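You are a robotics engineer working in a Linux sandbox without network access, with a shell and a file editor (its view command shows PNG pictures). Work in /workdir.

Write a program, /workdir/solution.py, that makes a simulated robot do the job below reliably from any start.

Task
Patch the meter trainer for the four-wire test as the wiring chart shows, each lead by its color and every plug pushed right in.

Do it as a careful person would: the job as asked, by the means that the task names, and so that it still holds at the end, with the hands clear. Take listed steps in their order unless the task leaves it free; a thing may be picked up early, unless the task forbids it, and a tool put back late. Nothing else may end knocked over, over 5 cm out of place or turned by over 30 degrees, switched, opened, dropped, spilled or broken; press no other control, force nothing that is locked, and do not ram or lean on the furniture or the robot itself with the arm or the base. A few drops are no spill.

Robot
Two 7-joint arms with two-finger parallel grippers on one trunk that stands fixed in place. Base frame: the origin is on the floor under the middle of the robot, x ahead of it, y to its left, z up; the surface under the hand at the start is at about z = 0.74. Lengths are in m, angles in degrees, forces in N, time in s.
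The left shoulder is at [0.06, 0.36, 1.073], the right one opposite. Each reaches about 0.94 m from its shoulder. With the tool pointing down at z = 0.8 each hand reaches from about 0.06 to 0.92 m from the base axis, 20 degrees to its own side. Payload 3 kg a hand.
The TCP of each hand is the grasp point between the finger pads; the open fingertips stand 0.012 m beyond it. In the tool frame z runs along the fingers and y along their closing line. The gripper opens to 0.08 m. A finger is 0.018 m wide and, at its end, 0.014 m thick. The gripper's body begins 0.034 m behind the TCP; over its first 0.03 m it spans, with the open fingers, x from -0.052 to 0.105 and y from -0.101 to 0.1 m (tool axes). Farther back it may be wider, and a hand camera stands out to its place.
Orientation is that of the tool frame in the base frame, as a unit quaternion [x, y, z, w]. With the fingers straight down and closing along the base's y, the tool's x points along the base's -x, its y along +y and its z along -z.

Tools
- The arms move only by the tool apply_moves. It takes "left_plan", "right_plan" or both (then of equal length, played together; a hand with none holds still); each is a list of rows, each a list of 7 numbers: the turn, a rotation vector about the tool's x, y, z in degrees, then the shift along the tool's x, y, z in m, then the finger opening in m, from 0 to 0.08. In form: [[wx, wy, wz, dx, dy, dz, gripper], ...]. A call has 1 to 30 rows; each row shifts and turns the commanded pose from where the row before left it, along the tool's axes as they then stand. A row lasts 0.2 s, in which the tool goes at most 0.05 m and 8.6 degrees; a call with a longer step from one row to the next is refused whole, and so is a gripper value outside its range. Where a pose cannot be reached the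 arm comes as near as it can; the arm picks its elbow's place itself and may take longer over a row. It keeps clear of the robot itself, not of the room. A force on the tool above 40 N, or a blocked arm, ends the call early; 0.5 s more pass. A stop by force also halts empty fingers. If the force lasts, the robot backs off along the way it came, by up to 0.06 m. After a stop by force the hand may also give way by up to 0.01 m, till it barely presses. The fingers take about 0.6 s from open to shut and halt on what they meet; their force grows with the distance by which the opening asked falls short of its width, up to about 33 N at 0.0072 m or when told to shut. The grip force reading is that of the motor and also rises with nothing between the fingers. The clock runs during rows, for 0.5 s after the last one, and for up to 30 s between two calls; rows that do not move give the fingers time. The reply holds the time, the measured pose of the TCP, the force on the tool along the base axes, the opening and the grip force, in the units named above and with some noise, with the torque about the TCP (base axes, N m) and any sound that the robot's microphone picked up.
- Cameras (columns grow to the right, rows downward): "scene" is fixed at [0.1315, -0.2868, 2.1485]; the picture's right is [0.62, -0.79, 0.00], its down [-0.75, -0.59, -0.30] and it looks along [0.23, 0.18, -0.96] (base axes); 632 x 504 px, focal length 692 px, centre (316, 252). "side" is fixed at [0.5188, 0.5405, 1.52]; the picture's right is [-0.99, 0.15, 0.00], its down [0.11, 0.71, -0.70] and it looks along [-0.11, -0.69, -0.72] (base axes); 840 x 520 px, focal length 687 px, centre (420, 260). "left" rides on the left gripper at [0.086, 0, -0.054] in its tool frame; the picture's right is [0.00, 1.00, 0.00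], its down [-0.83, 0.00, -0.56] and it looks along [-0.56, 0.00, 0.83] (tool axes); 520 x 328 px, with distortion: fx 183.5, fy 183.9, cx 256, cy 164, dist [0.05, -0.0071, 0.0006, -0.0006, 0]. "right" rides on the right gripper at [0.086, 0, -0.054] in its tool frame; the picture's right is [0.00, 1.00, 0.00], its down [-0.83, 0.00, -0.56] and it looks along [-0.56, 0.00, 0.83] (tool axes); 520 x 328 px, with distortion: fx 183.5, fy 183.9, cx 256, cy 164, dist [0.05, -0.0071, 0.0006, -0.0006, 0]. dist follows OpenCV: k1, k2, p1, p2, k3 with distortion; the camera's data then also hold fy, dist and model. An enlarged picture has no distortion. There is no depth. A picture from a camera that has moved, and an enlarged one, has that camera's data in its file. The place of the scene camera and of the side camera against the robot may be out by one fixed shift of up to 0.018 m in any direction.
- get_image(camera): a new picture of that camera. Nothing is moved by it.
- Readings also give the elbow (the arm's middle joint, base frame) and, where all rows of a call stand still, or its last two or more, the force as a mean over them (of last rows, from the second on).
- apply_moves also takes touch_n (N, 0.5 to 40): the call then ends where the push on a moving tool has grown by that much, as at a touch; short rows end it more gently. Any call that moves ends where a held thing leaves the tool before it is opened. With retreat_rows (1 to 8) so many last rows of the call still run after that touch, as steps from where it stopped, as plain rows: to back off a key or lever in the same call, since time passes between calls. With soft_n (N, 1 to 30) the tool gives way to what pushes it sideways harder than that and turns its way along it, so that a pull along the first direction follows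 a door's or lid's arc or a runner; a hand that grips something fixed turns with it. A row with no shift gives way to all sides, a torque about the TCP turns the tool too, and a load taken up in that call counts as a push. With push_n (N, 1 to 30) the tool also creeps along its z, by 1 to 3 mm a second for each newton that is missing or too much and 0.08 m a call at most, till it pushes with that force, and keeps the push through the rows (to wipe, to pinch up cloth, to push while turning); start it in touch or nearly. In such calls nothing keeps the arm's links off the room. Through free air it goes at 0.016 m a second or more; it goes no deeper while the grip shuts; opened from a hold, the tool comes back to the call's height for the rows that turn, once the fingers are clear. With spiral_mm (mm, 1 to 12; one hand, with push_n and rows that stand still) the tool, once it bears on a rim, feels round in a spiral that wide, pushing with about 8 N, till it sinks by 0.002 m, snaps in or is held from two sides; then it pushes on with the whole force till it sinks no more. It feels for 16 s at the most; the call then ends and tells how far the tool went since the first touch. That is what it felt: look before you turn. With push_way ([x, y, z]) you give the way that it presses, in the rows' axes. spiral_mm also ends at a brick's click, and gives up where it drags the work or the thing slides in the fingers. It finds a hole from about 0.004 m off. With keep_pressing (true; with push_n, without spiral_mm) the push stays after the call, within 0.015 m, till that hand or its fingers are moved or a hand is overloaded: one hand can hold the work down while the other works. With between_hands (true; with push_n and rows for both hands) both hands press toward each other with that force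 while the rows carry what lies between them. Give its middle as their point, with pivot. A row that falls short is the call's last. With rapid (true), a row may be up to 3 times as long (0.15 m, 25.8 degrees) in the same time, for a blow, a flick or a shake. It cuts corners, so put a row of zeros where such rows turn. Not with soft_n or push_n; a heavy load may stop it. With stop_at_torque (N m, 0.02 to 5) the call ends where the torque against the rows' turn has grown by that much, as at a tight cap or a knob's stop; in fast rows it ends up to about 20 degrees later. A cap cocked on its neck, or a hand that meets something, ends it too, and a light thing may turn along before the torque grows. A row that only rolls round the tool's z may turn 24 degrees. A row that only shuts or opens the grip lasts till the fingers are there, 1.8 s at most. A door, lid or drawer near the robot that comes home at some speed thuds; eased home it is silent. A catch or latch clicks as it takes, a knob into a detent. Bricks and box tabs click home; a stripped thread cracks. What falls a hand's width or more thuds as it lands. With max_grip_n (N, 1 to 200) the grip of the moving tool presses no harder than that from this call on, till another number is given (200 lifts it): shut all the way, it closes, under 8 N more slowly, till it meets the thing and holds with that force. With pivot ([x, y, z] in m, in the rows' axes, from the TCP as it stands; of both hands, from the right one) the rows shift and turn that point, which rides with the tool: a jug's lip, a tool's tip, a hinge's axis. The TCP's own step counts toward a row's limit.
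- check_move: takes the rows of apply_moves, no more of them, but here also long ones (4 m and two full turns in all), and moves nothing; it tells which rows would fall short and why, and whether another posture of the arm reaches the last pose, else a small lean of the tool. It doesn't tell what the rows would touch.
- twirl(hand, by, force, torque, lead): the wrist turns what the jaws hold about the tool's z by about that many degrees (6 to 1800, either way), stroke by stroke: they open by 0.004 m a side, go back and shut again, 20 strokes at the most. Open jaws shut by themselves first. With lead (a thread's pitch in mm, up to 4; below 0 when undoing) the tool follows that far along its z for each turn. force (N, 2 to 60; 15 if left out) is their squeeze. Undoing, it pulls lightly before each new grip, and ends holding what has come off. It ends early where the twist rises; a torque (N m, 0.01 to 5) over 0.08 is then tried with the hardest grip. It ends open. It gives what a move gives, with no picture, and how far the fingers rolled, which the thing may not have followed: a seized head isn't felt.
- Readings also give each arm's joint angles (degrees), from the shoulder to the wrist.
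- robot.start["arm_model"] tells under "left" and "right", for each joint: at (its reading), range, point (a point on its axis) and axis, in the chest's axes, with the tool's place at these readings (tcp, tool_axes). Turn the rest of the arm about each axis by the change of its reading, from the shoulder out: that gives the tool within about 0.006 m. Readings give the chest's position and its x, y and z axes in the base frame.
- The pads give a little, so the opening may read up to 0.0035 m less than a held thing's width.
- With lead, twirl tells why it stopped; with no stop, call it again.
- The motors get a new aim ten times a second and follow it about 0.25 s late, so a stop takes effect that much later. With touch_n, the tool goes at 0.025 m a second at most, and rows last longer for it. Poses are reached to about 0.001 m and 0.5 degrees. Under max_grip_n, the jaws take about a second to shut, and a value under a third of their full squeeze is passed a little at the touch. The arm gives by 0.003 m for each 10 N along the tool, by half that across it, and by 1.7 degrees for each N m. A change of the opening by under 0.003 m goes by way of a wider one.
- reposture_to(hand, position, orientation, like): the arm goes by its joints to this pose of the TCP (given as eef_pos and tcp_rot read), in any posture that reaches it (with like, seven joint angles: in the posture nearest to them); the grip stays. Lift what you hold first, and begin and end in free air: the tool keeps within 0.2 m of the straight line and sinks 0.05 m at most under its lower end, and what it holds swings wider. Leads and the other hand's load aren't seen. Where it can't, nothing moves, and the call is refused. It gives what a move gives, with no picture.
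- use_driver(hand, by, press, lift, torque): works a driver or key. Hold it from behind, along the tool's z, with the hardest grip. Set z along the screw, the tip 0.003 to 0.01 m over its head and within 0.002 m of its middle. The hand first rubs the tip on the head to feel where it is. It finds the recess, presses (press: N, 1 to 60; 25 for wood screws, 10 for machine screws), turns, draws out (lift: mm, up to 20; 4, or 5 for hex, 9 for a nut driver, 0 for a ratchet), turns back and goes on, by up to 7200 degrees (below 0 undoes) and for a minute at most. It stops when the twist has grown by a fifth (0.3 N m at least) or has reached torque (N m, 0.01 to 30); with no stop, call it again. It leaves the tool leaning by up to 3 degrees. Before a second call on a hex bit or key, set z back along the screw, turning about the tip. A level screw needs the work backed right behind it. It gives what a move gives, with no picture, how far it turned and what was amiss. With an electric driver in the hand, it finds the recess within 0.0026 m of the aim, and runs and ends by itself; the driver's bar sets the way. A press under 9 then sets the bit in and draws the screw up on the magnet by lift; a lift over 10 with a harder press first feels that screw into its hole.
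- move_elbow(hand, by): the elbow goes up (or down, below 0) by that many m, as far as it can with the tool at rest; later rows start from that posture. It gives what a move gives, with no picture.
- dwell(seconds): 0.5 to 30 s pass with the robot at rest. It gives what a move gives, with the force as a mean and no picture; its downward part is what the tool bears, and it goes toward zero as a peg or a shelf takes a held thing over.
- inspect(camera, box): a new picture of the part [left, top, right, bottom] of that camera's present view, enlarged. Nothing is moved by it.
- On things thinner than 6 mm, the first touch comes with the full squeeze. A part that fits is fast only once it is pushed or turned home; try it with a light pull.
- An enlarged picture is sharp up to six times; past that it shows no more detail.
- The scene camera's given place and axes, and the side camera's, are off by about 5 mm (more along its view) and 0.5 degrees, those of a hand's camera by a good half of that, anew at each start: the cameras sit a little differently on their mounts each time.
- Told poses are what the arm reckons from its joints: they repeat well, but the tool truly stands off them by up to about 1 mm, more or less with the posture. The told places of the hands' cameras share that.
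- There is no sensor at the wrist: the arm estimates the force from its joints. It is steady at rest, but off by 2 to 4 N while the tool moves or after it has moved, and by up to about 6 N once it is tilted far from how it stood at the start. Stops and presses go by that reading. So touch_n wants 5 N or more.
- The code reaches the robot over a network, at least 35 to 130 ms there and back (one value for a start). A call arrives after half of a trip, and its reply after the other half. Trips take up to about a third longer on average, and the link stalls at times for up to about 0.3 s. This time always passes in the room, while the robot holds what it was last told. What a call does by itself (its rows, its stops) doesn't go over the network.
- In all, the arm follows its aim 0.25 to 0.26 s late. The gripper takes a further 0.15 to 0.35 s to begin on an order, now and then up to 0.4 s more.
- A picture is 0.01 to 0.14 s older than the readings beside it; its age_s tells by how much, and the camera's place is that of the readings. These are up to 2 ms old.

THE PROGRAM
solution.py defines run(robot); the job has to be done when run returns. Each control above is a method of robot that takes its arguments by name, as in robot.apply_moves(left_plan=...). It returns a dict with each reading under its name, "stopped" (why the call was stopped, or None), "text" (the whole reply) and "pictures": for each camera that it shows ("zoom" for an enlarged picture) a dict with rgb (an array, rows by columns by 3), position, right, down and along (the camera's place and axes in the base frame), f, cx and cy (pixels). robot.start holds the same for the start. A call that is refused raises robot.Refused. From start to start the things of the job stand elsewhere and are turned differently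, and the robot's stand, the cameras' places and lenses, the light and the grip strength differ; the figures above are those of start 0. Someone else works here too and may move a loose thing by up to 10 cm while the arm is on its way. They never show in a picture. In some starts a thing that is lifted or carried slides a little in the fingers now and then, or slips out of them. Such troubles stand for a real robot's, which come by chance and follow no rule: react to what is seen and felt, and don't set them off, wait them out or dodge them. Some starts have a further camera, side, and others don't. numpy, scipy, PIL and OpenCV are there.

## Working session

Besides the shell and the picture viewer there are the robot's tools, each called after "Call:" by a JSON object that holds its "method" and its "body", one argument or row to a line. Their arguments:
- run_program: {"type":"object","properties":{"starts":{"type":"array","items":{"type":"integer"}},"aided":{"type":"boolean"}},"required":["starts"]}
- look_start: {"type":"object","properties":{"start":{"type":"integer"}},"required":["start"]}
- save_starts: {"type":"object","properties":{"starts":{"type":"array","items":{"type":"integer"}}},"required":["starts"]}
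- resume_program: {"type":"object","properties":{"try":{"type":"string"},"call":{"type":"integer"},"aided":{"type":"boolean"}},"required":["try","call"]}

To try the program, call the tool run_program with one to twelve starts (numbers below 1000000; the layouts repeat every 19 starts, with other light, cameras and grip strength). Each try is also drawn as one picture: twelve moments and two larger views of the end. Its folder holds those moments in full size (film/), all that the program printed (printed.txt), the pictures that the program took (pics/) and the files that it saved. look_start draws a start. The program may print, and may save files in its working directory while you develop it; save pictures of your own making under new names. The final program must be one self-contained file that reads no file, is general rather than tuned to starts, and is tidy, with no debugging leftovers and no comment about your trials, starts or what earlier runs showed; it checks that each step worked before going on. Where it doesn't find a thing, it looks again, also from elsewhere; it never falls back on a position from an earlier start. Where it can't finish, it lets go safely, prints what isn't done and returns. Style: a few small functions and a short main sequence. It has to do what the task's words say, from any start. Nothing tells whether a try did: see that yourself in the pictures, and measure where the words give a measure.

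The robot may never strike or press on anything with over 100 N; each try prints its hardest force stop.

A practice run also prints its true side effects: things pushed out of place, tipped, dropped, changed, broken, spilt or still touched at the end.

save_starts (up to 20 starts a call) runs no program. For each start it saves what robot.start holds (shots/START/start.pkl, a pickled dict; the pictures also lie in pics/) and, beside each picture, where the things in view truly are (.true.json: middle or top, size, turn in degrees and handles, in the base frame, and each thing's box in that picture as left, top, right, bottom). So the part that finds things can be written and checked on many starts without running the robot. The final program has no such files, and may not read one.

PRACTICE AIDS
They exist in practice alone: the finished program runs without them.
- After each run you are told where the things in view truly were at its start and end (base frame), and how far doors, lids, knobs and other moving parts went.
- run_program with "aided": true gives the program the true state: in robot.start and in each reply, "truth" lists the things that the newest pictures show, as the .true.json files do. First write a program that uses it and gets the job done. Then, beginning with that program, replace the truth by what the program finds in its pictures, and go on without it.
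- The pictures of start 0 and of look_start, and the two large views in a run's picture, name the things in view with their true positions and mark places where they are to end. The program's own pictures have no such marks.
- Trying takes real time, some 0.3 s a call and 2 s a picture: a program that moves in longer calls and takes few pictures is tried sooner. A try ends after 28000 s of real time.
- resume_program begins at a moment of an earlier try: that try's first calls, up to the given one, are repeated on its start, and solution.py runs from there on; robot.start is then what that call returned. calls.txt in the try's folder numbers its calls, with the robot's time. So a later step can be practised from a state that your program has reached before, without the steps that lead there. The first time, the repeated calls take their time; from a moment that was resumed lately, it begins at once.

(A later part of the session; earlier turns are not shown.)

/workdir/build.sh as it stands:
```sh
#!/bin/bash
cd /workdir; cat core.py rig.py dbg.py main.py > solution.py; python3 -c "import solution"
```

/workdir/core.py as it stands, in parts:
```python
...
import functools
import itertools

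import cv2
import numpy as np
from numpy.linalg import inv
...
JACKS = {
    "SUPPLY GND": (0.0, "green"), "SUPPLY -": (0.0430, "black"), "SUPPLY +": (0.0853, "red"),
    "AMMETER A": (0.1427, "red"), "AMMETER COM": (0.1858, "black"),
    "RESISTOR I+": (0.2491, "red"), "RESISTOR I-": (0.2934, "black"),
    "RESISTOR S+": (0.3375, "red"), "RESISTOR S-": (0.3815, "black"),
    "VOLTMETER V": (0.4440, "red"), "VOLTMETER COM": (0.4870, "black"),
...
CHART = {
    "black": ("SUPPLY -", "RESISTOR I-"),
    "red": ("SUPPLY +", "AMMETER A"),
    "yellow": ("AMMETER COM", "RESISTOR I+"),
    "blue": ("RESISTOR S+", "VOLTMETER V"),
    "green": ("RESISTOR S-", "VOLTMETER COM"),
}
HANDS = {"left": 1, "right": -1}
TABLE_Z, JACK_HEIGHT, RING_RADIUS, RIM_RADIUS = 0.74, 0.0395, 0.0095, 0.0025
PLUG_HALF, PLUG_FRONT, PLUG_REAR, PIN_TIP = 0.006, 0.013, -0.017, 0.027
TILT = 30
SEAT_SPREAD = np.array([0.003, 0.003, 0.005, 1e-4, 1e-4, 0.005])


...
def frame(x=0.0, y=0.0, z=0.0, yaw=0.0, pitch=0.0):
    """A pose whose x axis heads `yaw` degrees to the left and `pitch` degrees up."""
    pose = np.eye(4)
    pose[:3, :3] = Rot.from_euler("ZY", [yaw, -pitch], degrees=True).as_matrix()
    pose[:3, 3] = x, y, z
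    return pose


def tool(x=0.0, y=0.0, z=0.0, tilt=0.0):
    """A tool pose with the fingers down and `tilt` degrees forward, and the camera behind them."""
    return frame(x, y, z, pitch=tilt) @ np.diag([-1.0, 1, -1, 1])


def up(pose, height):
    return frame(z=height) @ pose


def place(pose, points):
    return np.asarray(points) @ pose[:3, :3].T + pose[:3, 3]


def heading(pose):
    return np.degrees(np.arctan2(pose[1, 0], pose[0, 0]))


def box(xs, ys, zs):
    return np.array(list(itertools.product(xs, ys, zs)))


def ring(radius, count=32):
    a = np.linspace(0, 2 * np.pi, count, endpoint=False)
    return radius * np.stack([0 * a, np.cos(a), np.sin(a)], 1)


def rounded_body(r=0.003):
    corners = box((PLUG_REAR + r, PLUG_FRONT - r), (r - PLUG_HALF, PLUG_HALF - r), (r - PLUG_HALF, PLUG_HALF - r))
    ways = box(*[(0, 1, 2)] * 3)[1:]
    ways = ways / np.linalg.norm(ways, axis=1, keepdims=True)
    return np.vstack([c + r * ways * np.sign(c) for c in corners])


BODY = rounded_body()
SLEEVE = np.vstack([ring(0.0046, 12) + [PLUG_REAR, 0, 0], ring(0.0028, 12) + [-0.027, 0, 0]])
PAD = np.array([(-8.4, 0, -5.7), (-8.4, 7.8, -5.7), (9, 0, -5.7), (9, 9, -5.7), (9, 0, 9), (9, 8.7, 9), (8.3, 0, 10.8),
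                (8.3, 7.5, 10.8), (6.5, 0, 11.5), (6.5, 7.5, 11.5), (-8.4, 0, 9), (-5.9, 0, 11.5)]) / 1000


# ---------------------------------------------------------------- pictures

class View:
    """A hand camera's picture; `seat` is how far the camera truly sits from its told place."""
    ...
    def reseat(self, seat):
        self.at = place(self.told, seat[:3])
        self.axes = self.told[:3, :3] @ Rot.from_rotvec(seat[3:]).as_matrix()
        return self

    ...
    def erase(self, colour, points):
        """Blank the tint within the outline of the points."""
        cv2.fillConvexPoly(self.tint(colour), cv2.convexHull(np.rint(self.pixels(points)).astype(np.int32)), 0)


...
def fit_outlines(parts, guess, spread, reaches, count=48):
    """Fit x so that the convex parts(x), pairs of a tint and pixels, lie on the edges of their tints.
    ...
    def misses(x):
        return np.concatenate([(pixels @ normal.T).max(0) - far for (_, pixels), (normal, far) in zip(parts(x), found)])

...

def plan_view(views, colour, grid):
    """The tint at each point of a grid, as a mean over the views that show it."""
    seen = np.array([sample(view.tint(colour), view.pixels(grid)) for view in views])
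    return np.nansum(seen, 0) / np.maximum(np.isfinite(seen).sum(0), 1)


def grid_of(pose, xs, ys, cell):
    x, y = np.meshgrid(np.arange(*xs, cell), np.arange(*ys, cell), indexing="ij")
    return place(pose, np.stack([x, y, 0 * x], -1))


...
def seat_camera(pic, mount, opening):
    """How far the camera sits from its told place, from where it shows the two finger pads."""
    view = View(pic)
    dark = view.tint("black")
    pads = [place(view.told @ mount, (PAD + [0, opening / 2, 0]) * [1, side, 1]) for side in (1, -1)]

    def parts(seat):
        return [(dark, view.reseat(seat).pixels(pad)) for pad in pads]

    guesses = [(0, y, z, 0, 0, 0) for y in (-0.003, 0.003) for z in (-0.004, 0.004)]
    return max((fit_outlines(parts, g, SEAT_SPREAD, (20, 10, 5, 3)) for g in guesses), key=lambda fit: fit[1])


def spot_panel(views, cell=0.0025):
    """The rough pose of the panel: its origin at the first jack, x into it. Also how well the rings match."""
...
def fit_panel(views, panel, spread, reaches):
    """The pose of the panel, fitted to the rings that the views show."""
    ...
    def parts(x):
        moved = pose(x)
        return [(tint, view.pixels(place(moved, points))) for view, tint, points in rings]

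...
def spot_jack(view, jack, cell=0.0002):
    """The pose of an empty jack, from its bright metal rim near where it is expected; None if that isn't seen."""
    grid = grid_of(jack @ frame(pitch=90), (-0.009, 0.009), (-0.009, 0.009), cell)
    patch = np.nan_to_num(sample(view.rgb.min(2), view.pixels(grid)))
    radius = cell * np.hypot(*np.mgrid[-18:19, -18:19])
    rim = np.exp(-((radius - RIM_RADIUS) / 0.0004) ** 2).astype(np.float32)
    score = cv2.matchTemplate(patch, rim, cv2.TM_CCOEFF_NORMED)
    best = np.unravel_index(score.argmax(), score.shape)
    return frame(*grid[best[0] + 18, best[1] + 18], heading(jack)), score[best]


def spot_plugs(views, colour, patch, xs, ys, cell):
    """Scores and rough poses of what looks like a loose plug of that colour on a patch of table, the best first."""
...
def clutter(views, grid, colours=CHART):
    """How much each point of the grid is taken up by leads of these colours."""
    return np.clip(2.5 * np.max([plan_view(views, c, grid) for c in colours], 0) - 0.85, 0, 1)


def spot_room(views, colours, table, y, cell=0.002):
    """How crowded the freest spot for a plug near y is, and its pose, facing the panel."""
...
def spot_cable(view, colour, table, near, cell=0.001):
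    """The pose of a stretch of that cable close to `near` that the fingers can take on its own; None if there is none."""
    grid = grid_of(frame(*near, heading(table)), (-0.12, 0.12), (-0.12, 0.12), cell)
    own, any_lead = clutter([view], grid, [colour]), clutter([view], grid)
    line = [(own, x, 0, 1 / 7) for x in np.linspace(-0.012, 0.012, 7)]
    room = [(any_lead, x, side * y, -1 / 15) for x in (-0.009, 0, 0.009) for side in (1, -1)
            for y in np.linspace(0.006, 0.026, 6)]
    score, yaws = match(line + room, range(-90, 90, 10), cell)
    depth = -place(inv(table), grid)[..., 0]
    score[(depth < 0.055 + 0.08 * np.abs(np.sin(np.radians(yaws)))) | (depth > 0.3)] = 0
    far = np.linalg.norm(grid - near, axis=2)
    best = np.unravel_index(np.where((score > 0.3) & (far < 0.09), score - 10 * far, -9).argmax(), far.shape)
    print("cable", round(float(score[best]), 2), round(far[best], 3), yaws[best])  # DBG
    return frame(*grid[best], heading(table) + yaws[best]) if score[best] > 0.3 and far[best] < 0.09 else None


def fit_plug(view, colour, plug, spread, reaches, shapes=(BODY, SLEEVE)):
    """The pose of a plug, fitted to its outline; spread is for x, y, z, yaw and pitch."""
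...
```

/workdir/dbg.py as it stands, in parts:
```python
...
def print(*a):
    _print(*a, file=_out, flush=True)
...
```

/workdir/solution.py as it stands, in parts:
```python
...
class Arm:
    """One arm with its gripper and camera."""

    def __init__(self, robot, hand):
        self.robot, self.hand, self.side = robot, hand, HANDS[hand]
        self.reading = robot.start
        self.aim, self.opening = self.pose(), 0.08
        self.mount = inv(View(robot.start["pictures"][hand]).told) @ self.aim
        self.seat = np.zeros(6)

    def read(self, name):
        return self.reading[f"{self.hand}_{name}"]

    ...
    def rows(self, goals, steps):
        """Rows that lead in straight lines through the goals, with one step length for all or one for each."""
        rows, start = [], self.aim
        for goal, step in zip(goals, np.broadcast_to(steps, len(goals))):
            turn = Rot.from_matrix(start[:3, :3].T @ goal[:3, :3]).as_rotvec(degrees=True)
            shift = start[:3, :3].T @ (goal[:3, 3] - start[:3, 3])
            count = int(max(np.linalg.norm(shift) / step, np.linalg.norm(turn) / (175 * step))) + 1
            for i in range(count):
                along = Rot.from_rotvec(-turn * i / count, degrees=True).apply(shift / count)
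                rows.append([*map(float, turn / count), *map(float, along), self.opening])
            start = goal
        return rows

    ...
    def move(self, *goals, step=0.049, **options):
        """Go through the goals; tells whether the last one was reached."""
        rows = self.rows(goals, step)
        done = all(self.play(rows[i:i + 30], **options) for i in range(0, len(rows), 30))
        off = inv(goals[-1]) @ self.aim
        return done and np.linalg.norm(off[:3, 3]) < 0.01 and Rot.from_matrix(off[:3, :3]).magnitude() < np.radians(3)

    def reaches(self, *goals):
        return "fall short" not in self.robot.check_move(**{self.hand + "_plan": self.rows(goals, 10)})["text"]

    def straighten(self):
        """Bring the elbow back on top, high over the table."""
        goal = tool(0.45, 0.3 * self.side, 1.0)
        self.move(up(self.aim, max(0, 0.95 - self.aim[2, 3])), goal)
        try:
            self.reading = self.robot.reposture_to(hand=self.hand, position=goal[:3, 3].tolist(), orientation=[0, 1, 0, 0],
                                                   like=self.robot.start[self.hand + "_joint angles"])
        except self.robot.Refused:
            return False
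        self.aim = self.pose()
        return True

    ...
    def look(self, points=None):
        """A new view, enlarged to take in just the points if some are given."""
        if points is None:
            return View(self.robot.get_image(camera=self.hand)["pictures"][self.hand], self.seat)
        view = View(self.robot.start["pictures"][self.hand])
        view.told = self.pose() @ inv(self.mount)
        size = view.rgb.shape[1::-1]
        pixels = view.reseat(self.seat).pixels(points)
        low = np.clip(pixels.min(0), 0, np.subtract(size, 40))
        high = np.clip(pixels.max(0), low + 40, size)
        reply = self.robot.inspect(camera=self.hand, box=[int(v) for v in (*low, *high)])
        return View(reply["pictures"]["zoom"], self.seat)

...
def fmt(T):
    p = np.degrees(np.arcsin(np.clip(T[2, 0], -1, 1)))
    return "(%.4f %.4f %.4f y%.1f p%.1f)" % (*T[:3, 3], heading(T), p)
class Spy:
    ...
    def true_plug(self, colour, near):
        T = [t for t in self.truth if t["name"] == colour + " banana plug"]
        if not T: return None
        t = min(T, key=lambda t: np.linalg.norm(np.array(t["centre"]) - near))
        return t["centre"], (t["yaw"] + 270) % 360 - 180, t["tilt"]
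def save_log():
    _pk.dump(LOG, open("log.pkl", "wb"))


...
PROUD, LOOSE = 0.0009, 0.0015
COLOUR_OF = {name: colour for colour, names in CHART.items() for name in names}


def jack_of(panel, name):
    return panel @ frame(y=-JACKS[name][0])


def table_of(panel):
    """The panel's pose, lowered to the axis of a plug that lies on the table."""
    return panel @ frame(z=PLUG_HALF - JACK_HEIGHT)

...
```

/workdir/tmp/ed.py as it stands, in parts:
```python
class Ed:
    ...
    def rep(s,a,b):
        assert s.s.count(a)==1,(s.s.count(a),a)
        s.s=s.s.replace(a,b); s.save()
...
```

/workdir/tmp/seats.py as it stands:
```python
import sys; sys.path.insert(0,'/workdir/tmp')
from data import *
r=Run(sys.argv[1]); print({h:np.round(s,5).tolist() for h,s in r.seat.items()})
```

```bash
cd /workdir && cat odd.sh pr.sh seats.py dig.py tmp/ed.py | head -120
```

```text
#!/bin/bash
# odd.sh prefix : the attempts that were not plain
cd /workdir; python3 dig.py $(ls runs | grep -E "^($1)_") | sed 's/ ~ REP ~//g' | grep -vE 'w1[01]\.[0-9] held[^ ]* [^ ]* [^ ]* snap d1[2-9]\.[0-9] seat-?0\.[0-9]/[0-9.]* OK' | grep -vE '^panel' | sed -E '/CHECK/s/seat(-?[0-9.]*)\/[0-9.]*/\1/g' | cut -c1-200
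#!/bin/bash
# pr.sh run [width] [from] [to]: compact print
d=/workdir/runs/$1
sed 's/stops so far: [0-9]*, the hardest at [0-9]* N//; s/stopped in row \([0-9]*\).*changed by as much.*/TOUCH\1/; s/; the commanded pose.*//; s/ apply / /; s/ p-\?0.0)/)/g' $d/dbg.txt | sed "s/head pan, tilt: \[[^]]*\]//" | ( [ -n "$J" ] && cat || sed 's/ J\[[^]]*\]//' ) | awk -v a="${3:-0}" -v b="${4:-99999}" '{ if (match($0,/#[0-9]+/)) n=substr($0,RSTART+1,RLENGTH-1)+0; if (n>=a && n<=b) print }' | cut -c1-${2:-170}
import sys,re,glob
for pre in sys.argv[1:]:
  for d in sorted(glob.glob(f'/workdir/runs/{pre}_*')):
    S={}
    for l in open(d+'/dbg.txt'):
        t=l.split()
        if t and t[0]=='seat':
            m=re.search(r'\(\[([\d.]+),',l)
            S.setdefault(t[2] if t[2] not in('COM',) else t[1][0]+'COM',[]).append('%.1f%s'%(-1000*float(t[3][1:]),'['+m.group(1)[-1]+']' if m else ''))
    print(d[-11:],' | '.join(k+' '+'>'.join(v) for k,v in S.items()))
import sys,re
# dig.py run... : one line per attempt
for run in sys.argv[1:]:
    print('==',run); cur=None; n=0
    def flush():
        cur and print(' '.join(cur)[:230])
    for l in open(f'/workdir/runs/{run}/dbg.txt'):
        m=re.match(r'\s+#(\d+)',l)
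        if m:
            n=int(m.group(1))
            if cur is None: continue
            if 'check:' in l: cur.append('~'); continue
            if 'repos' in l: cur.append('REP'); continue
            if 'changed by as much' in l and 'snap' not in l: cur.append('T%s'%re.search(r"touch_n': (\d+)",l).group(1))
            elif 'left the' in l or 'slipped' in l or 'lost' in l: cur.append('LOST')
            elif 'stopped' in l and 'snap' not in l: cur.append('STOP#%d'%n)
            if 'snap' in l: cur.append('snap')
            if 'thud' in l: cur.append('thud')
            w=float(re.search(r' w([\d.e-]+)',l).group(1))
            if 0.0015<w<0.0195 and abs(w-lw)>0.0012: cur.append('w%.1f'%(1000*w))
            lw=w
            continue
        t=l.split()
        if t[0]=='panel': print(l.strip()); continue
        if t[0]=='-----':
            flush(); cur=['#%d'%n,t[2][:3],t[4],'(%s)'%t[-1],t[8]]; lw=0
        elif cur is None: continue
        elif t[0]=='plug': cur.append('fit%s'%t[7])
        elif t[0]=='landing': cur.append('L'+re.sub(r'\s+',',',l[l.index('[')+1:l.index(']')].strip()).replace('0.0','.0'))
        elif t[0]=='held': cur.append('held[%.1f %.1f %s]%s'%(1000*float(t[1][1:]),1000*float(t[3]),t[5][:-1],t[6]))
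        elif t[0]=='depth': cur.append('d'+t[1])
        elif t[0]=='seat': cur.append('seat%.1f/%s'%(-1000*float(t[3][1:]),t[8]))
        elif t[0]=='cable': cur.append('cable'+t[1]+'/'+t[2])
        elif t[0]=='relay': cur.append('RELAY')
        elif t[0]=='draw': cur.append('DRAW')
        elif t[0]=='DONE': cur.append('OK')
        elif t[0]=='CHECK': flush(); cur=['#%d CHECK'%n]
        elif t[0]=='END': flush(); cur=None; print(l.strip())
    flush()
class Ed:
    def __init__(s,f): s.f='/workdir/'+f; s.s=open(s.f).read()
    def rep(s,a,b):
        assert s.s.count(a)==1,(s.s.count(a),a)
        s.s=s.s.replace(a,b); s.save()
    def fn(s,name,new):
        i=s.s.index('\ndef %s('%name)+1; j=s.s.find('\n\n\n',i)
        if new.strip(): s.s=s.s[:i]+new.strip('\n')+(s.s[j:] if j>0 else '\n')
        else: s.s=s.s[:i]+s.s[j+3:]
        s.save()
    def save(s): open(s.f,'w').write(s.s)
```

```bash
cd /workdir && python3 - <<'E'
import json,glob
d=json.load(open('shots/100/pics/000_scene.true.json'))
for x in d['things']:
    if 'lead' not in x['name'] and 'plug' not in x['name']: print(x)
E
ls runs/028_start121; cat runs/028_start121/printed.txt | head -20; ./odd.sh 028
```

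```text
{'name': 'wiring chart', 'centre': [0.944, -0.087, 0.921], 'size': [0.42, 0.193, 0.361], 'yaw': -79.0, 'tilt': 0, 'foot_top_z': [0.74, 1.101], 'box': [6, 35, 247, 275]}
calls.txt
dbg.txt
film
film.png
log.pkl
pics
printed.txt
solution.py
== 028_start117
#110 blu S+ (0) y10.1 fit0.78 L0/0
#234 yel COM (0) y60.1 fit0.6 L-10/14 T8
#248 yel COM (1) y80.1 cable1.0/0.001 DRAW
#261 yel COM (2) y80.1 fit0.59 L-10/14 T8
#275 yel I+ (99) y0.1 RELAY w11.2 held[2.0 0.9 p4.8]0.77 snap d14.7 seat-0.2/0.64
#314 CHECK 0.4 0.1 0.4 -0.4 -0.7 -0.9 0.4 -0.5 0.4 -0.4
END 10
== 028_start121
#39 bla - (0) y50.1 fit0.81 L0/0 w14.5 held[-0.4 -0.5 p8.4]0.42 snap w11.3 d14.9 seat0.3/0.59 OK
#60 red + (0) y20.1
#186 gre COM (0) y-9.9 fit0.78 L0/0 w11.3 held[4.3 -0.5 p-4.2]0.71 T22 d4.6 snap d19.9 seat0.4/0.73 OK
#253 CHECK 0.2 0.2 0.1 -0.1 0.1 0.2 0.4 0.1 0.6 0.4
END 10
== 028_start127
#60 red + (0) y9.9 fit0.8 L0/0
#103 red A (0) y-30.1 fit0.79 L0/0 T8
#117 red A (1) y-30.1 cable1.0/0.004 DRAW w2.2
#152 blu V (0) y-0.1 fit0.8 L0/0
#241 gre COM (0) y-10.1 fit0.78 L0/0
#252 gre COM (1) y-10.1 ~ REP cable1.0/0.002 DRAW w1.9
#276 gre COM (0) y-0.1 fit0.77 L0/0
#287 gre S- (99) y-0.1 RELAY w11.2 held[2.7 0.7 p-0.4]0.73 snap d15.4 seat0.0/0.73
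#353 yel I+ (0) y9.9 fit0.74 L-10/4 w11.1 held[-0.1 0.5 p2.8]0.31 T22 d0.1 snap d13.5 seat-0.6/0.61 OK
#375 CHECK -1.0 0.3 0.3 0.2 -0.6 0.8 0.4 0.0 0.4 0.1
END 10
== 028_start141
#248 CHECK -0.1 -0.1 0.2 0.1 -0.1 -0.1 0.3 0.1 0.4 0.1
END 10
== 028_start144
#60 red A (0) y30.2
#97 red + (0) y40.2 fit0.79 L0/1 w11.0 held[0.3 0.6 p0.4]0.35 snap d7.6 seat0.0/0.61 OK
#251 CHECK 0.2 0.1 0.2 -0.4 -0.0 0.0 0.4 0.0 0.6 0.0
END 10
== 028_start147
#66 red + (0) y29.8
#168 gre S- (0) y19.8
#244 yel COM (0) y29.8 fit0.6 L35/21 w11.1 held[1.2 1.9 p-2.7]0.48 snap d13.7 seat1.0/0.62 w11.1 T22 d12.5 STOP#270 d12.8 seat-0.4/0.74 OK
#275 CHECK 0.4 0.2 0.4 -0.4 0.0 0.1 0.6 0.1 0.5 -0.0
END 10
== 028_start156
#105 blu S+ (0) y-40.3 fit0.78 L0/0 w11.1 held[1.1 0.4 p-2.5]0.52 snap d11.0 seat0.6/0.72 OK
#238 CHECK 0.2 0.3 0.4 0.1 -0.1 -0.3 0.6 -0.4 0.5 -0.7
END 10
== 028_start157
#133 blu V (0) y-50.1 fit0.78 L0/0 w11.2 held[1.9 -0.4 p-5.4]0.77 T22 d3.2 snap d16.8 seat0.5/0.74 OK
#243 CHECK 0.5 0.6 0.3 -0.0 0.5 0.2 0.7 -0.1 0.5 0.0
END 10
```

View /workdir/start0/pics/000_side.png

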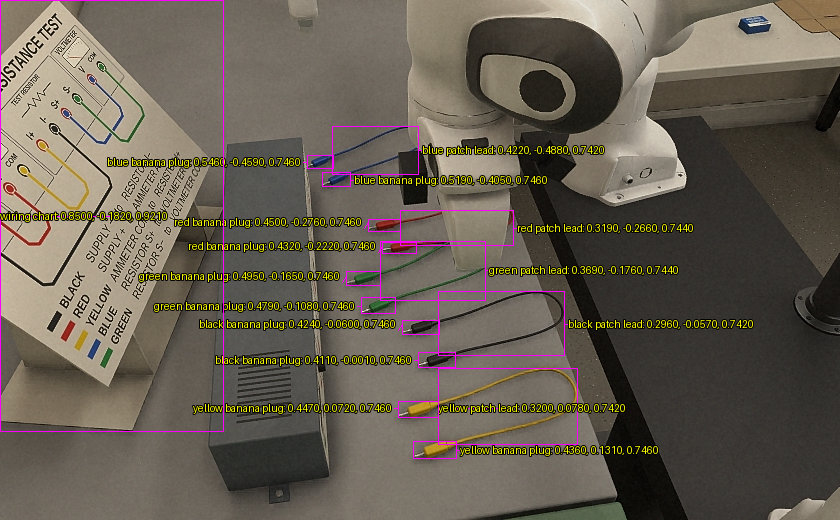

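```bash
cd /workdir && cp main.py tmp/main_v61.py && cp rig.py tmp/rig_v61.py && cp core.py tmp/core_v61.py
cat > rig.py <<'E'


# ---------------------------------------------------------------- the arms

class Setback(Exception):
    """A step did not work out; the hand is empty again and the step may be tried anew."""


def need(ok, otherwise):
    if not ok:
        raise Setback(otherwise)


class Arm:
    """One arm with its gripper and camera."""

    def __init__(self, robot, hand):
        self.robot, self.hand, self.side = robot, hand, HANDS[hand]
        self.note(robot.start)
        self.opening, self.seat = 0.08, np.zeros(6)
        self.mount = inv(View(robot.start["pictures"][hand]).told) @ self.pose

    def read(self, name):
        return self.reading[f"{self.hand}_{name}"]

    def note(self, reading):
        self.reading = reading
        self.pose = frame(*self.read("eef_pos"))
        self.pose[:3, :3] = Rot.from_quat(self.read("tcp_rot")).as_matrix()

    def rows(self, goals, steps):
        """Rows that lead in straight lines through the goals, with one step length for all or one for each."""
        rows, start = [], self.pose
        for goal, step in zip(goals, np.broadcast_to(steps, len(goals))):
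            turn = Rot.from_matrix(start[:3, :3].T @ goal[:3, :3]).as_rotvec(degrees=True)
            shift = start[:3, :3].T @ (goal[:3, 3] - start[:3, 3])
            count = int(max(np.linalg.norm(shift) / step, np.linalg.norm(turn) / (175 * step))) + 1
            for i in range(count):
                along = Rot.from_rotvec(-turn * i / count, degrees=True).apply(shift / count)
                rows.append([*map(float, turn / count), *map(float, along), self.opening])
            start = goal
        return rows

    def play(self, rows, **options):
        self.note(self.robot.apply_moves(**{self.hand + "_plan": rows}, **options))
        return not self.reading["stopped"]

    def move(self, *goals, step=0.049, **options):
        """Go through the goals; tells whether the last one was reached."""
        rows = self.rows(goals, step)
        done = all(self.play(rows[i:i + 30], **options) for i in range(0, len(rows), 30))
        off = inv(goals[-1]) @ self.pose
        return done and np.linalg.norm(off[:3, 3]) < 0.01 and Rot.from_matrix(off[:3, :3]).magnitude() < np.radians(3)

    def reaches(self, *goals):
        return "fall short" not in self.robot.check_move(**{self.hand + "_plan": self.rows(goals, 10)})["text"]

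    def grip(self, opening):
        self.opening = opening
        self.play([[0, 0, 0, 0, 0, 0, opening]] * 2)

    def rise(self, height=0.92):
        if self.pose[2, 3] < height - 0.01:
            self.move(up(self.pose, height - self.pose[2, 3]))

    def parked(self):
        return self.pose[1, 3] * self.side > 0.53

    def park(self):
        if not self.parked():
            self.rise()
            self.move(tool(0.45, 0.55 * self.side, 1.0))

    def straighten(self):
        """Go high over the table and back to the posture of the start; tells whether that was possible."""
        goal = tool(0.45, 0.3 * self.side, 1.0)
        self.move(up(self.pose, max(0, 0.95 - self.pose[2, 3])), goal)
        with suppress(self.robot.Refused):
            self.note(self.robot.reposture_to(hand=self.hand, position=goal[:3, 3].tolist(), orientation=[0, 1, 0, 0],
                                              like=self.robot.start[self.hand + "_joint angles"]))
            return True
        return False

    def span(self, pose):
        """The level distance from the shoulder."""
        return np.hypot(pose[0, 3] - 0.06, pose[1, 3] - 0.36 * self.side)

    def make_room_for(self, pose):
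        """Lower the elbow if the pose is so close by that the wrist would otherwise bend to its limit."""
        drop = 1.28 - self.read("elbow")[2]
        if self.span(pose) < 0.52 and drop < -0.02:
            with suppress(self.robot.Refused):
                self.note(self.robot.move_elbow(hand=self.hand, by=drop))

    def look(self, points=None):
        """A new view, enlarged to take in just the points if some are given."""
        if points is None:
            return View(self.robot.get_image(camera=self.hand)["pictures"][self.hand], self.seat)
        view = View(self.robot.start["pictures"][self.hand])
        view.told = self.pose @ inv(self.mount)
        size = view.rgb.shape[1::-1]
        pixels = view.reseat(self.seat).pixels(points)
        low = np.clip(pixels.min(0), 0, np.subtract(size, 40))
        high = np.clip(pixels.max(0), low + 40, size)
        reply = self.robot.inspect(camera=self.hand, box=[int(v) for v in (*low, *high)])
        return View(reply["pictures"]["zoom"], self.seat)

    def calibrate(self):
        view = self.look(place(self.pose, box((-0.016, 0.016), (-0.06, 0.06), (-0.012, 0.018))))
        self.seat, share = seat_camera(view.pic, self.mount, self.read("width"))
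        print("calib", round(share, 2))  # DBG
        need(share > 0.4, f"the {self.hand} camera does not show its finger pads clearly")
E
cat > main.py <<'E'


def strain(arm, path):
    """How ill an arm suits a path: folded up tight near the table, stretched out far, or parked."""
    cramped = max([0] + [0.58 - arm.span(pose) for pose in path if pose[2, 3] < 0.85])
    stretched = max([0] + [arm.span(pose) - 0.75 for pose in path])
    return cramped + stretched + 0.03 * arm.parked() if stretched < 0.2 else np.inf


def call_up(arms, *path):
    """An arm that can go along the path, with the other one out of its way."""
    for arm in sorted((arm for arm in arms if strain(arm, path) < np.inf), key=lambda arm: strain(arm, path)):
        arms[arm is arms[0]].park()
        if arm.reaches(*path) or arm.straighten() and arm.reaches(*path):
            return arm
    raise Setback("neither arm reaches")


def guarded(step, arms, *args):
    """The result of a step; or, if it fails, None, with the reason told and the arms back in a good posture."""
    try:
        return step(arms, *args)
    except (Setback, arms[0].robot.Refused) as reason:
        print(f"Setback: {reason}.")
        for arm in arms:
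            if not arm.parked():
                arm.straighten()
        return None


# ---------------------------------------------------------------- the panel

def jack_of(panel, name):
    return panel @ frame(y=-JACKS[name][0])


def table_of(panel):
    """The panel's pose, lowered to the axis of a plug that lies on the table."""
    return panel @ frame(z=PLUG_HALF - JACK_HEIGHT)


def hover(panel, point):
    """The tool pose from which the camera looks straight down on a point."""
    return frame(*point, heading(panel)) @ tool(0.045, 0, 0.16, -10)


def look_at_jacks(arms, panel, jack, width):
    """A close view, from above and in front, of the panel to that width on either side of the jack."""
    pose = hover(panel, place(jack, (-0.08, 0, 0)))
    arm = call_up(arms, pose)
    arm.rise()
    arm.move(pose)
    return arm.look(place(jack, box((-0.05, 0.02), (-width, width), (0,))))


def find_panel(arms, lookout):
    """Calibrate the hand cameras at the lookout and its mirror image, and find the panel's pose."""
    views = []
    for arm in arms:
        arm.move(tool(*np.multiply(lookout, (1, arm.side, 1)), 20))
        arm.calibrate()
        views.append(arm.look())
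    panel, score = spot_panel(views)
    panel, share = fit_panel(views, panel, [0.01, 0.01, 1e-5, 2], (3, 2))
    print("panel", fmt(panel), round(float(score), 2), round(share, 2))  # DBG
    need(score > 0.2 and share > 0.4, "the trainer is not seen")
    views = [look_at_jacks(arms, panel, panel @ frame(y=y), 0.12) for y in (-0.09, -0.39)]
    panel, share = fit_panel(views, panel, [0.005, 0.005, 1e-5, 1], (20, 10, 5, 3))
    print("panel", fmt(panel), round(share, 2))  # DBG
    need(share > 0.5, "the jacks are not seen clearly")
    return panel


# ---------------------------------------------------------------- choosing the next plug

def survey(arms, panel, shift):
    """Two enlarged views that take in the table in front of the panel."""
    arm, other = sorted(arms, key=lambda arm: arm.pose[1, 3] * arm.side)
    table = table_of(panel)
    other.park()
    arm.rise()
    arm.move(table @ tool(-0.13, 0.06 * arm.side - 0.25 + shift, 0.3, -22))
    return [arm.look(place(table, box((-0.32, 0), ys, (0,)))) for ys in ((0.18, -0.3), (-0.26, -0.74))]


def failures_at(failures, plug):
    return sum(np.linalg.norm((plug - other)[:3, 3]) < 0.012 for other in failures)


def loose_plugs(views, panel, colours, filled, failures):
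    """Colours and rough poses of the plugs that are not in yet: those clearly seen, or else the likeliest."""
    found = []
    for colour in colours:
        for view, name in itertools.product(views, filled.intersection(CHART[colour])):
            view.erase(colour, place(jack_of(panel, name), box((-0.04, 0), (-0.008, 0.008), (-0.007, 0.007))))
        seen = spot_plugs(views, colour, table_of(panel), (-0.32, -0.015), (-0.72, 0.16), 0.0015)
        seen = [(score - 0.08 * failures_at(failures, plug), colour, plug) for score, plug in seen]
        found += sorted(seen, key=lambda c: -c[0])[:len(set(CHART[colour]) - filled)]
    print("loose", " ".join("%s%.2f@%.0f/%.0f/%.0f" % (c[:3], s, *(-100 * (inv(panel) @ p)[1::-1, 3]), heading(p)) for s, c, p in found))  # DBG
    need(found, f"no loose {' or '.join(colours)} plug is seen")
    best = max(score for score, _, _ in found)
    return [(colour, plug) for score, colour, plug in found if score >= min(1.0, best)]


def choose(panel, plugs, filled, failures):
    """The colour and pose of the plug that begins the order of leads which buries the fewest plugs."""
    def trouble(plug, jacks):
        local = inv(panel) @ plug
        behind = sum(np.exp(-((local[1, 3] + JACKS[name][0]) / 0.028) ** 2) for name in jacks)
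        buried = behind * np.interp(-local[0, 3], (0.05, 0.08, 0.22), (4, 2, 0.5))
        return buried + 3 * failures_at(failures, plug) + abs(heading(local)) / 60

    def blocked(plug):
        others = [inv(plug) @ other for _, other in plugs if other is not plug]
        return 6 * sum(abs(other[0, 3]) < 0.035 and abs(other[1, 3]) < 0.028 for other in others)

    def plan(order):
        jacks, total, picks = set(filled), 0, []
        for colour in order:
            costs = [(trouble(plug, jacks) + (0 if picks else blocked(plug)), plug) for c, plug in plugs if c == colour]
            cost, plug = min(costs, key=lambda c: c[0])
            total += cost + 0.2 * sum(c for c, _ in costs)
            picks.append((colour, plug))
            jacks.update(CHART[colour])
        return total, picks[0]

    return min(map(plan, itertools.permutations(sorted({colour for colour, _ in plugs}))), key=lambda p: p[0])[1]


def assign(views, panel, colour, filled):
    """The jack for the next plug of that lead, and a free spot near the jack that is filled last."""
    ys = {name: -JACKS[name][0] for name in CHART[colour]}
    middle = np.mean(list(ys.values()))
    empty = [name for name in ys if name not in filled]
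    others = [c for c in CHART if c != colour or len(empty) == 1]
    rooms = [spot_room(views, others, table_of(panel), middle + 0.08 * np.sign(ys[name] - middle)) for name in empty]
    room = min(rooms, key=lambda room: room[0])[1]
    return max(empty, key=lambda name: abs(ys[name] - (inv(panel) @ room)[1, 3])), room


# ---------------------------------------------------------------- taking a plug from the table

def measure(view, colour, rough):
    """The exact pose of the plug that lies near the rough one."""
    spots = [plug for _, plug in spot_plugs([view], colour, rough, (-0.02, 0.02), (-0.02, 0.02), 0.001)[:2]]
    guesses = [plug @ frame(shift, yaw=turn) for plug in (*spots, rough)
               for shift, turn in ((0, 0), (-0.006, 0), (0.006, 0), (-0.007, 180))]
    fits = [fit_plug(view, colour, guess, [0.005, 0.005, 0.001, 10, 2], (8, 5, 3, 3)) for guess in guesses]
    plug, share = best_of(fits)
    print("plug", colour, fmt(plug), round(share, 2), SPY.true_plug(colour, plug[:3, 3]))  # DBG
    need(share > 0.42, f"the {colour} plug is not seen from close by")
    return plug


def squared_up(panel, plug):
    """The plug's pose, turned no further from the panel's axis than leaves room for the hand."""
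    local = inv(panel) @ plug
    limit = np.degrees(np.arcsin(np.clip((-local[0, 3] - 0.01) / 0.12, 0, 1)))
    return table_of(panel) @ frame(*local[:2, 3], 0, np.clip(heading(local), -limit, limit))


def landing(view, plug, cell=0.001):
    """A sideways shift to where the shut fingers come down clear of cables, and whether any lies right by the plug."""
    grid = grid_of(plug @ frame(z=0.012), (-0.029, 0.007), (-0.07, 0.07), cell)
    y = place(inv(plug), grid)[..., 1]
    taken = clutter([view], grid) * (np.abs(y) > 0.01)
    shift = min(np.arange(-0.045, 0.046, 0.005), key=lambda dy: taken[np.abs(y - dy) < 0.018].mean() + 1.5 * abs(dy))
    print("landing [%d/%d]" % (round(1000 * shift), 100 * taken[np.abs(y) < 0.016].mean()))  # DBG
    return frame(y=shift), taken[np.abs(y) < 0.016].mean() > 0.015


def pick(arm, plug, opening, shift, crowded):
    """Come down shut beside the plug, brush across to it, and grip it; tells whether it is held."""
    arm.opening = 0.0
    grasp, beside = plug @ GRIP, plug @ shift @ GRIP
    if not arm.move(up(beside, 0.13), up(beside, 0.045)):
        return False
    if not arm.move(up(beside, 0.013), up(grasp, 0.013), step=0.008, touch_n=10):
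        return False
    arm.grip(opening)
    arm.move(grasp, step=0.004, touch_n=8)
    if arm.pose[2, 3] < grasp[2, 3] + 0.002:
        arm.grip(0.0)
        if 0.009 < arm.read("width") < (0.0128 if crowded else 0.016):
            return True
    arm.grip(opening)
    return False


def let_go(arm):
    arm.grip(0.022)
    arm.move(arm.pose @ frame(z=-0.04))
    arm.rise()


def put_down(arm, room):
    """Lay whatever the hand still holds on the free spot."""
    if arm.read("width") > 0.002:
        arm.move(arm.pose @ frame(z=-0.06), up(room @ GRIP, 0.12), up(room @ frame(0.02) @ GRIP, 0.04), step=0.035)
        arm.move(up(room @ GRIP, 0.003), step=0.008, touch_n=8)


def draw_path(panel, plug, cable, room):
    """Tool poses that take the cable, lift it till the plug hangs free, and lay the plug on the free spot."""
    way = (plug - cable)[:2, 3]
    length, lead = np.linalg.norm(way), frame(*cable[:3, 3], np.degrees(np.arctan2(way[1], way[0])))
    turn = heading(inv(panel) @ lead)
    goal = room @ frame(0, 0, -0.003, turn - np.clip(turn, -100, 100)) @ frame(-length)

    def arc(angle):
        return frame(length * (1 - np.cos(angle)), 0, length * np.sin(angle))

    top, ahead = frame(length / 2, 0, length + 0.06), goal @ frame(0.03)
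    path = [lead, up(lead @ arc(0.3), 0.02), up(lead @ arc(0.8), 0.02), lead @ top,
            ahead @ top, ahead @ arc(0.8), ahead @ arc(0.3), up(goal, 0.004)]
    return [pose @ inv(lead) @ cable @ tool(z=0.0098) for pose in path]


def draw_out(arms, panel, colour, plug, room, length):
    """Move a plug that cannot be gripped to the free spot, by its cable at that length behind it."""
    near = place(plug, (-length, 0, -0.003))
    arm = call_up(arms, hover(panel, near))
    arm.move(hover(panel, near))
    cable = spot_cable(arm.look(near + box((-0.09, 0.09), (-0.11, 0.11), (0,))), colour, table_of(panel), near)
    need(cable is not None, f"no free stretch of the {colour} cable is seen")
    start, *path = draw_path(panel, plug, cable, room)
    print("draw", fmt(cable))  # DBG
    arm = call_up(arms, up(start, 0.12), start, *path)
    arm.opening = 0.0
    arm.move(up(start, 0.12), up(start, 0.012))
    arm.grip(0.02)
    arm.move(start, step=0.003, touch_n=10)
    arm.grip(0.0)
    drawn = arm.read("width") > 0.0015 and arm.move(*path, step=0.025)
    arm.grip(0.022)
    arm.rise()
    need(drawn, f"the {colour} cable could not be drawn out")


# ---------------------------------------------------------------- putting a plug into its jack

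def aloft(panel, below, height):
    """A plug's pose at that height over the table, nosed down where the arm would otherwise fold too far."""
    x, y = below[:2, 3]
    return frame(x, y, TABLE_Z + height, heading(panel), np.interp(x, (0.45, 0.65), (-30, 0)))


def carry_path(panel, start, jack, room):
    """Tool poses that take a plug from its start to just in front of the jack, and the step length to each.

    Given a free spot, the whole lead is first lifted clear of the others and its far plug is laid there.
    """
    if room is None:
        stops = [(start, 0.11, 0.035), (jack @ frame(-0.1), 0.11, 0.035)]
    else:
        drop = room @ frame(0.09)
        stops = [(start, 0.15, 0.035), (start, HANG - 0.06, 0.03), (start, HANG + 0.06, 0.008),
                 (drop, HANG + 0.06, 0.01), (drop, HANG - 0.005, 0.01), (room @ frame(-0.03), HANG - 0.1, 0.015),
                 (jack @ frame(-0.14), 0.16, 0.03)]
    path = [(start, 0.015), *((aloft(panel, below, height), step) for below, height, step in stops),
            (jack @ frame(-0.06, 0, 0.02), 0.035), (jack @ STANDBY, 0.02)]
    return [plug @ GRIP for plug, _ in path], [step for _, step in path]


def sight(arm, colour, jack):
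    """The jack's exact pose, and the tool's pose on the held plug, which may have slid or tipped."""
    view = arm.look(place(jack, box((0,), (-0.04, 0.04), (-0.05, 0.02))))
    guesses = [arm.pose @ inv(GRIP) @ frame(pitch=pitch) for pitch in (0, 7, 14)]
    held, share = best_of(fit_plug(view, colour, g, [0.001, 0.0005, 0.001, 1, 2], (10, 5, 3), [BODY]) for g in guesses)
    seen, score = spot_jack(view, jack)
    print("held", fmt(inv(arm.pose @ inv(GRIP)) @ held), round(share, 2), "prior", fmt(arm.pose @ inv(GRIP)), SPY.true_plug(colour, held[:3, 3]), "jack", fmt(inv(jack) @ seen), round(float(score), 2))  # DBG
    need(arm.read("width") > 0.008 and share > 0.2, f"the {colour} plug is no longer seen between the fingers")
    return seen if score > 0.6 else jack, inv(held) @ arm.pose if share > 0.42 else GRIP


def press(arm, plug, hold):
    """Push the held plug along its axis towards that pose till it bears; tells whether it snapped."""
    arm.move(plug @ hold, step=0.004, touch_n=22)
    return "snap" in arm.reading["text"]


def push_in(arm, jack, hold):
    """Push the held plug in, feeling for the hole if need be; tells whether it snapped home or got all but that far."""
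    if press(arm, jack @ PAST_SEAT, hold):
        print("depth", round(1000 * ((inv(jack) @ arm.pose @ inv(hold))[0, 3] + PIN_TIP), 1))  # DBG
        return True
    print("depth", round(1000 * ((inv(jack) @ arm.pose @ inv(hold))[0, 3] + PIN_TIP), 1))  # DBG
    arm.play([[0] * 7] * 2, push_n=25, spiral_mm=4, push_way=hold[0, :3].tolist())
    plug = arm.pose @ inv(hold)
    print("depth", round(1000 * ((inv(jack) @ arm.pose @ inv(hold))[0, 3] + PIN_TIP), 1))  # DBG
    if "snap" not in arm.reading["text"]:
        return (inv(jack @ SEATED) @ plug)[0, 3] > -0.003
    press(arm, plug @ frame(0.006), hold)
    return True


def insert(arm, name, jack):
    """Line the held plug up with the jack by sight and push it in."""
    colour = COLOUR_OF[name]
    for _ in range(2):
        target, hold = sight(arm, colour, jack)
        tipped = TILT - np.degrees(np.arcsin(hold[0, 2]))
        need(tipped < 14, f"the {colour} plug has tipped in the fingers")
        need(arm.move(target @ frame(-PIN_TIP - 0.005) @ hold, step=0.005, touch_n=12), f"the way to {name} is blocked")
        if tipped > 5:
            # Held like this the hand would meet the panel's top, so the jack turns the plug back in the fingers.
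            entry, righted = target @ frame(0.004 - PIN_TIP), frame(-0.007, pitch=tipped - 4) @ frame(0.007) @ hold
            arm.move(entry @ hold, entry @ righted, step=0.005, touch_n=22)
            hold = righted
        if push_in(arm, target, hold):
            return
        arm.move(arm.pose @ inv(hold) @ frame(-0.015) @ hold, jack @ STANDBY @ GRIP, step=0.02)
    raise Setback(f"the {colour} plug does not go into {name}")


def deliver(arm, name, jack, path, steps, room):
    """Carry the held plug along the path and put it into its jack, or else lay it on the free spot; then let go."""
    try:
        need(arm.move(*path, step=steps), f"the {COLOUR_OF[name]} plug was lost or held up on its way")
        insert(arm, name, jack)
    except (Setback, arm.robot.Refused):
        put_down(arm, room)
        raise
    finally:
        let_go(arm)


def plug_in(arms, panel, rough, name, room, whole):
    """Pick up the plug near `rough` and put it into the named jack; with `whole`, its lead is laid anew on the way."""
    colour, jack, far_end = COLOUR_OF[name], jack_of(panel, name), room if whole else None
    plug, above = squared_up(panel, rough), hover(panel, rough[:3, 3])
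    path, _ = carry_path(panel, plug @ LIFT, jack, far_end)
    arm = call_up(arms, above, up(plug @ GRIP, 0.13), plug @ GRIP, *path, jack @ SEATED @ GRIP)
    need(arm.move(above), f"the hand does not get over the {colour} plug")
    view = arm.look(place(rough, box((-0.075, 0.04), (-0.065, 0.065), (0.012,))))
    lying = measure(view, colour, rough)
    plug = squared_up(panel, lying)
    askew = abs(heading(inv(plug) @ lying))
    need(askew < 35, f"the {colour} plug lies too much askew")
    arm.make_room_for(plug @ GRIP)
    if not pick(arm, plug, 0.02 + 0.04 * np.sin(np.radians(askew)), *landing(view, plug)):
        let_go(arm)
        raise Setback(f"the {colour} plug could not be gripped cleanly")
    deliver(arm, name, jack, *carry_path(panel, plug @ LIFT, jack, far_end), room)


# ---------------------------------------------------------------- plugs that are in

def standoff(arms, panel, name):
    """How far the plug in the named jack stands out from its seat; None if there is no plug of the right colour."""
    view = look_at_jacks(arms, panel, jack_of(panel, name), 0.075)
    seat = jack_of(fit_panel([view], panel, [0.002, 0.002, 1e-5, 0.01], (10, 5, 3))[0], name) @ SEATED
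    guesses = [seat @ frame(-out) for out in (0, 0.005, 0.01)]
    plug, share = best_of(fit_plug(view, COLOUR_OF[name], g, [0.003, 0.0005, 0.0003, 1, 1], (6, 3, 2)) for g in guesses)
    print("seat", name, fmt(inv(seat) @ plug), round(share, 2), "ref", fmt(inv(jack_of(panel, name)) @ seat), SPY.true_plug(COLOUR_OF[name], seat[:3, 3]))  # DBG
    return -(inv(seat) @ plug)[0, 3] if share > 0.3 else None


def grip_in_jack(arms, plug, *onward):
    """Grip a plug that sits in a jack, with an arm that can also go onward; returns that arm."""
    grasp = plug @ frame(-0.001) @ GRIP
    approach = up(grasp, 0.12), grasp @ frame(z=-0.04)
    arm = call_up(arms, *approach, grasp, *onward)
    arm.opening = 0.022
    if arm.move(*approach) and arm.move(grasp, step=0.008, touch_n=8):
        arm.grip(0.0)
        if arm.read("width") > 0.008:
            return arm
    let_go(arm)
    raise Setback("a plug could not be gripped in its jack")


def press_home(arms, jack, out):
    arm = grip_in_jack(arms, jack @ SEATED @ frame(-out))
    if out > 2 * LOOSE:
        push_in(arm, jack, GRIP)
    else:
        press(arm, jack @ PAST_SEAT, GRIP)
    let_go(arm)


def check(arms, panel, name, doubt=False):
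    """The standoff of the plug in the named jack, after pressing it home if it stands proud or if in doubt."""
    out = standoff(arms, panel, name)
    for forced in (doubt, False):
        if out is not None and (out > PROUD or forced):
            guarded(press_home, arms, jack_of(panel, name), max(out, 0))
            out = standoff(arms, panel, name)
    return out


def lay_anew(arms, panel, name, room):
    """Unplug a lead by its one plugged end, lay its far plug on the free spot, and plug it in again."""
    jack = jack_of(panel, name)
    start = jack @ frame(-0.05)
    path, steps = carry_path(panel, start, jack, room)
    print("relay")  # DBG
    arm = grip_in_jack(arms, jack @ SEATED, *path)
    if not arm.move(start @ GRIP, step=0.006):
        let_go(arm)
        raise Setback(f"the plug does not come out of {name}")
    deliver(arm, name, jack, path, steps, room)


# ---------------------------------------------------------------- the job

def advance(arms, panel, filled, failures, idle):
    """Work on the next loose plug, finishing a lead before beginning another; returns the jack filled, if any.

    `failures` lists where plugs lay that did not go in, `idle` counts the turns since a jack was last filled.
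    """
    views = survey(arms, panel, (0, 0.06, -0.06)[idle % 3])
    unfinished = [colour for colour, names in CHART.items() if not filled.issuperset(names)]
    begun = [colour for colour in unfinished if filled.intersection(CHART[colour])]
    if begun and idle == 3:
        [name] = filled.intersection(CHART[begun[0]])
        print("-----", idle, begun[0], name, fmt(panel), 99)  # DBG
        guarded(lay_anew, arms, panel, name, assign(views, panel, begun[0], filled)[1])
        if check(arms, panel, name) is None:
            filled.remove(name)
        return None
    plugs = loose_plugs(views, panel, begun if begun and idle < 6 else unfinished, filled, failures)
    colour, plug = choose(panel, plugs, filled, failures)
    name, room = assign(views, panel, colour, filled)
    tries = failures_at(failures, plug)
    failures.append(plug)
    print("-----", idle, colour, name, fmt(plug), tries)  # DBG
    if tries % 2:
        return draw_out(arms, panel, colour, plug, room, 0.06 + 0.04 * (tries // 2 % 3))
    plug_in(arms, panel, plug, name, room, whole=colour not in begun)
    need(check(arms, panel, name) is not None, f"no {colour} plug is seen in {name}")
    failures.pop()
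    print("DONE", name)  # DBG
    return name


def fill(arms, panel, filled, failures):
    """Fill jacks till all are filled or the work is stuck."""
    idle = 0
    for _ in range(30):
        if len(filled) < len(COLOUR_OF) and idle < 8:
            name = guarded(advance, arms, panel, filled, failures, idle)
            filled, idle = (filled | {name}, 0) if name else (filled, idle + 1)


def patch(arms, panel):
    """Fill the jacks, and look them all over whenever the work seems done or stuck; returns those that are right."""
    filled, failures = set(), []
    for _ in range(4):
        fill(arms, panel, filled, failures)
        print("CHECK")  # DBG
        # The gap behind a black plug hardly shows against a black ring, so those plugs are pressed in any case.
        gaps = {name: guarded(check, arms, panel, name, COLOUR_OF[name] == "black") for name in JACKS if name in COLOUR_OF}
        filled = {name for name, gap in gaps.items() if gap is not None}
        right = {name for name in filled if gaps[name] < LOOSE}
        if len(right) == len(COLOUR_OF):
            break
    return right


def run(robot):
    global SPY  # DBG
    SPY = robot = Spy(robot)  # DBG
    arms = [Arm(robot, hand) for hand in HANDS]
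    right = set()
    for lookout in LOOKOUTS:
        panel = guarded(find_panel, arms, lookout)
        if panel is not None:
            right = patch(arms, panel)
            break
    for arm in arms:
        arm.park()
    for name in sorted(set(COLOUR_OF) - right):
        print(f"Not done: no {COLOUR_OF[name]} plug is right in {name}.")
    print("END", len(right))  # DBG
    save_log()  # DBG
E
PYTHONPATH=tmp python3 - <<'E'
from ed import Ed
c=Ed('core.py')
c.rep('''import itertools

import cv2''','''import itertools
from contextlib import suppress

import cv2''')
c.rep('''HANDS = {"left": 1, "right": -1}
TABLE_Z, JACK_HEIGHT, RING_RADIUS, RIM_RADIUS = 0.74, 0.0395, 0.0095, 0.0025
PLUG_HALF, PLUG_FRONT, PLUG_REAR, PIN_TIP = 0.006, 0.013, -0.017, 0.027
TILT = 30
SEAT_SPREAD = np.array([0.003, 0.003, 0.005, 1e-4, 1e-4, 0.005])
''','''COLOUR_OF = {name: colour for colour, names in CHART.items() for name in names}

TABLE_Z, JACK_HEIGHT, RING_RADIUS, RIM_RADIUS = 0.74, 0.0395, 0.0095, 0.0025
PLUG_HALF, PLUG_FRONT, PLUG_REAR, PIN_TIP = 0.006, 0.013, -0.017, 0.027  # from the plug's middle; x is along its pin
HANG = 0.425  # from this height on, a lead held by one plug hangs free
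PROUD, LOOSE = 0.0009, 0.0015  # a plug that stands out further is pressed again, and does not count as in
TILT = 30  # of the fingers on a plug, which keeps the hand off the panel
HANDS = {"left": 1, "right": -1}
LOOKOUTS = (0.43, 0.22, 0.97), (0.5, 0.18, 1.0), (0.38, 0.3, 1.02)
''')
c.rep('''BODY = rounded_body()
SLEEVE = np.vstack([ring(0.0046, 12) + [PLUG_REAR, 0, 0], ring(0.0028, 12) + [-0.027, 0, 0]])
PAD = np.array([(-8.4, 0, -5.7), (-8.4, 7.8, -5.7), (9, 0, -5.7), (9, 9, -5.7), (9, 0, 9), (9, 8.7, 9), (8.3, 0, 10.8),
                (8.3, 7.5, 10.8), (6.5, 0, 11.5), (6.5, 7.5, 11.5), (-8.4, 0, 9), (-5.9, 0, 11.5)]) / 1000
''','''# Convex shapes: a plug's body and cable sleeve, and a finger pad.
BODY = rounded_body()
SLEEVE = np.vstack([ring(0.0046, 12) + [PLUG_REAR, 0, 0], ring(0.0028, 12) + [-0.027, 0, 0]])
PAD = np.array([(-8.4, 0, -5.7), (-8.4, 7.8, -5.7), (9, 0, -5.7), (9, 9, -5.7), (9, 0, 9), (9, 8.7, 9), (8.3, 0, 10.8),
                (8.3, 7.5, 10.8), (6.5, 0, 11.5), (6.5, 7.5, 11.5), (-8.4, 0, 9), (-5.9, 0, 11.5)]) / 1000
# The tool's pose on a plug, and the plug's first move off the table.
GRIP, LIFT = tool(-0.007, 0, 0.0133, TILT), frame(-0.02, 0, 0.035)
# A plug's poses at a jack: with the hole in the camera's sight, right in, and as the aim of a push.
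STANDBY, SEATED, PAST_SEAT = frame(-PIN_TIP - 0.02, 0, -0.016), frame(-PLUG_FRONT), frame(0.008 - PLUG_FRONT)
''')
c.rep('''def plan_view(''','''def best_of(fits):
    return max(fits, key=lambda fit: fit[1])


def plan_view(''')
c.rep('''    return max((fit_outlines(parts, g, SEAT_SPREAD, (20, 10, 5, 3)) for g in guesses), key=lambda fit: fit[1])''',
'''    return best_of(fit_outlines(parts, g, [0.003, 0.003, 0.005, 1e-4, 1e-4, 0.005], (20, 10, 5, 3)) for g in guesses)''')
c.rep('''"""The pose of an empty jack, from its bright metal rim near where it is expected; None if that isn't seen."""''',
'''"""The pose of an empty jack, from its bright metal rim near where it is expected, and how well the rim matches."""''')
c.rep('''"""The pose of a stretch of that cable close to `near` that the fingers can take on its own; None if there is none."""''',
'''"""The pose of a stretch of that cable close to `near` that the fingers can take on its own, or None."""''')
c.rep('''        return np.concatenate([(pixels @ normal.T).max(0) - far for (_, pixels), (normal, far) in zip(parts(x), found)])''',
'''        return np.hstack([(pixels @ normal.T).max(0) - far for (_, pixels), (normal, far) in zip(parts(x), found)])''')
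E
./build.sh; grep -v '# DBG' solution.py | awk 'length>120{print FILENAME": "FNR": "length": "$0}' | head; python3 --version
```

```text
-: 475: 162:                 print("   #%d t%.0f %s %s %s F%s w%s J%s %s %s" % (self.n, r["time"], name[:5], h[0], r[h + "_eef_pos"], r[h + "_contact_force"], r[h + "_width"],
-: 922: 123:         gaps = {name: guarded(check, arms, panel, name, COLOUR_OF[name] == "black") for name in JACKS if name in COLOUR_OF}
Python 3.13.15
```

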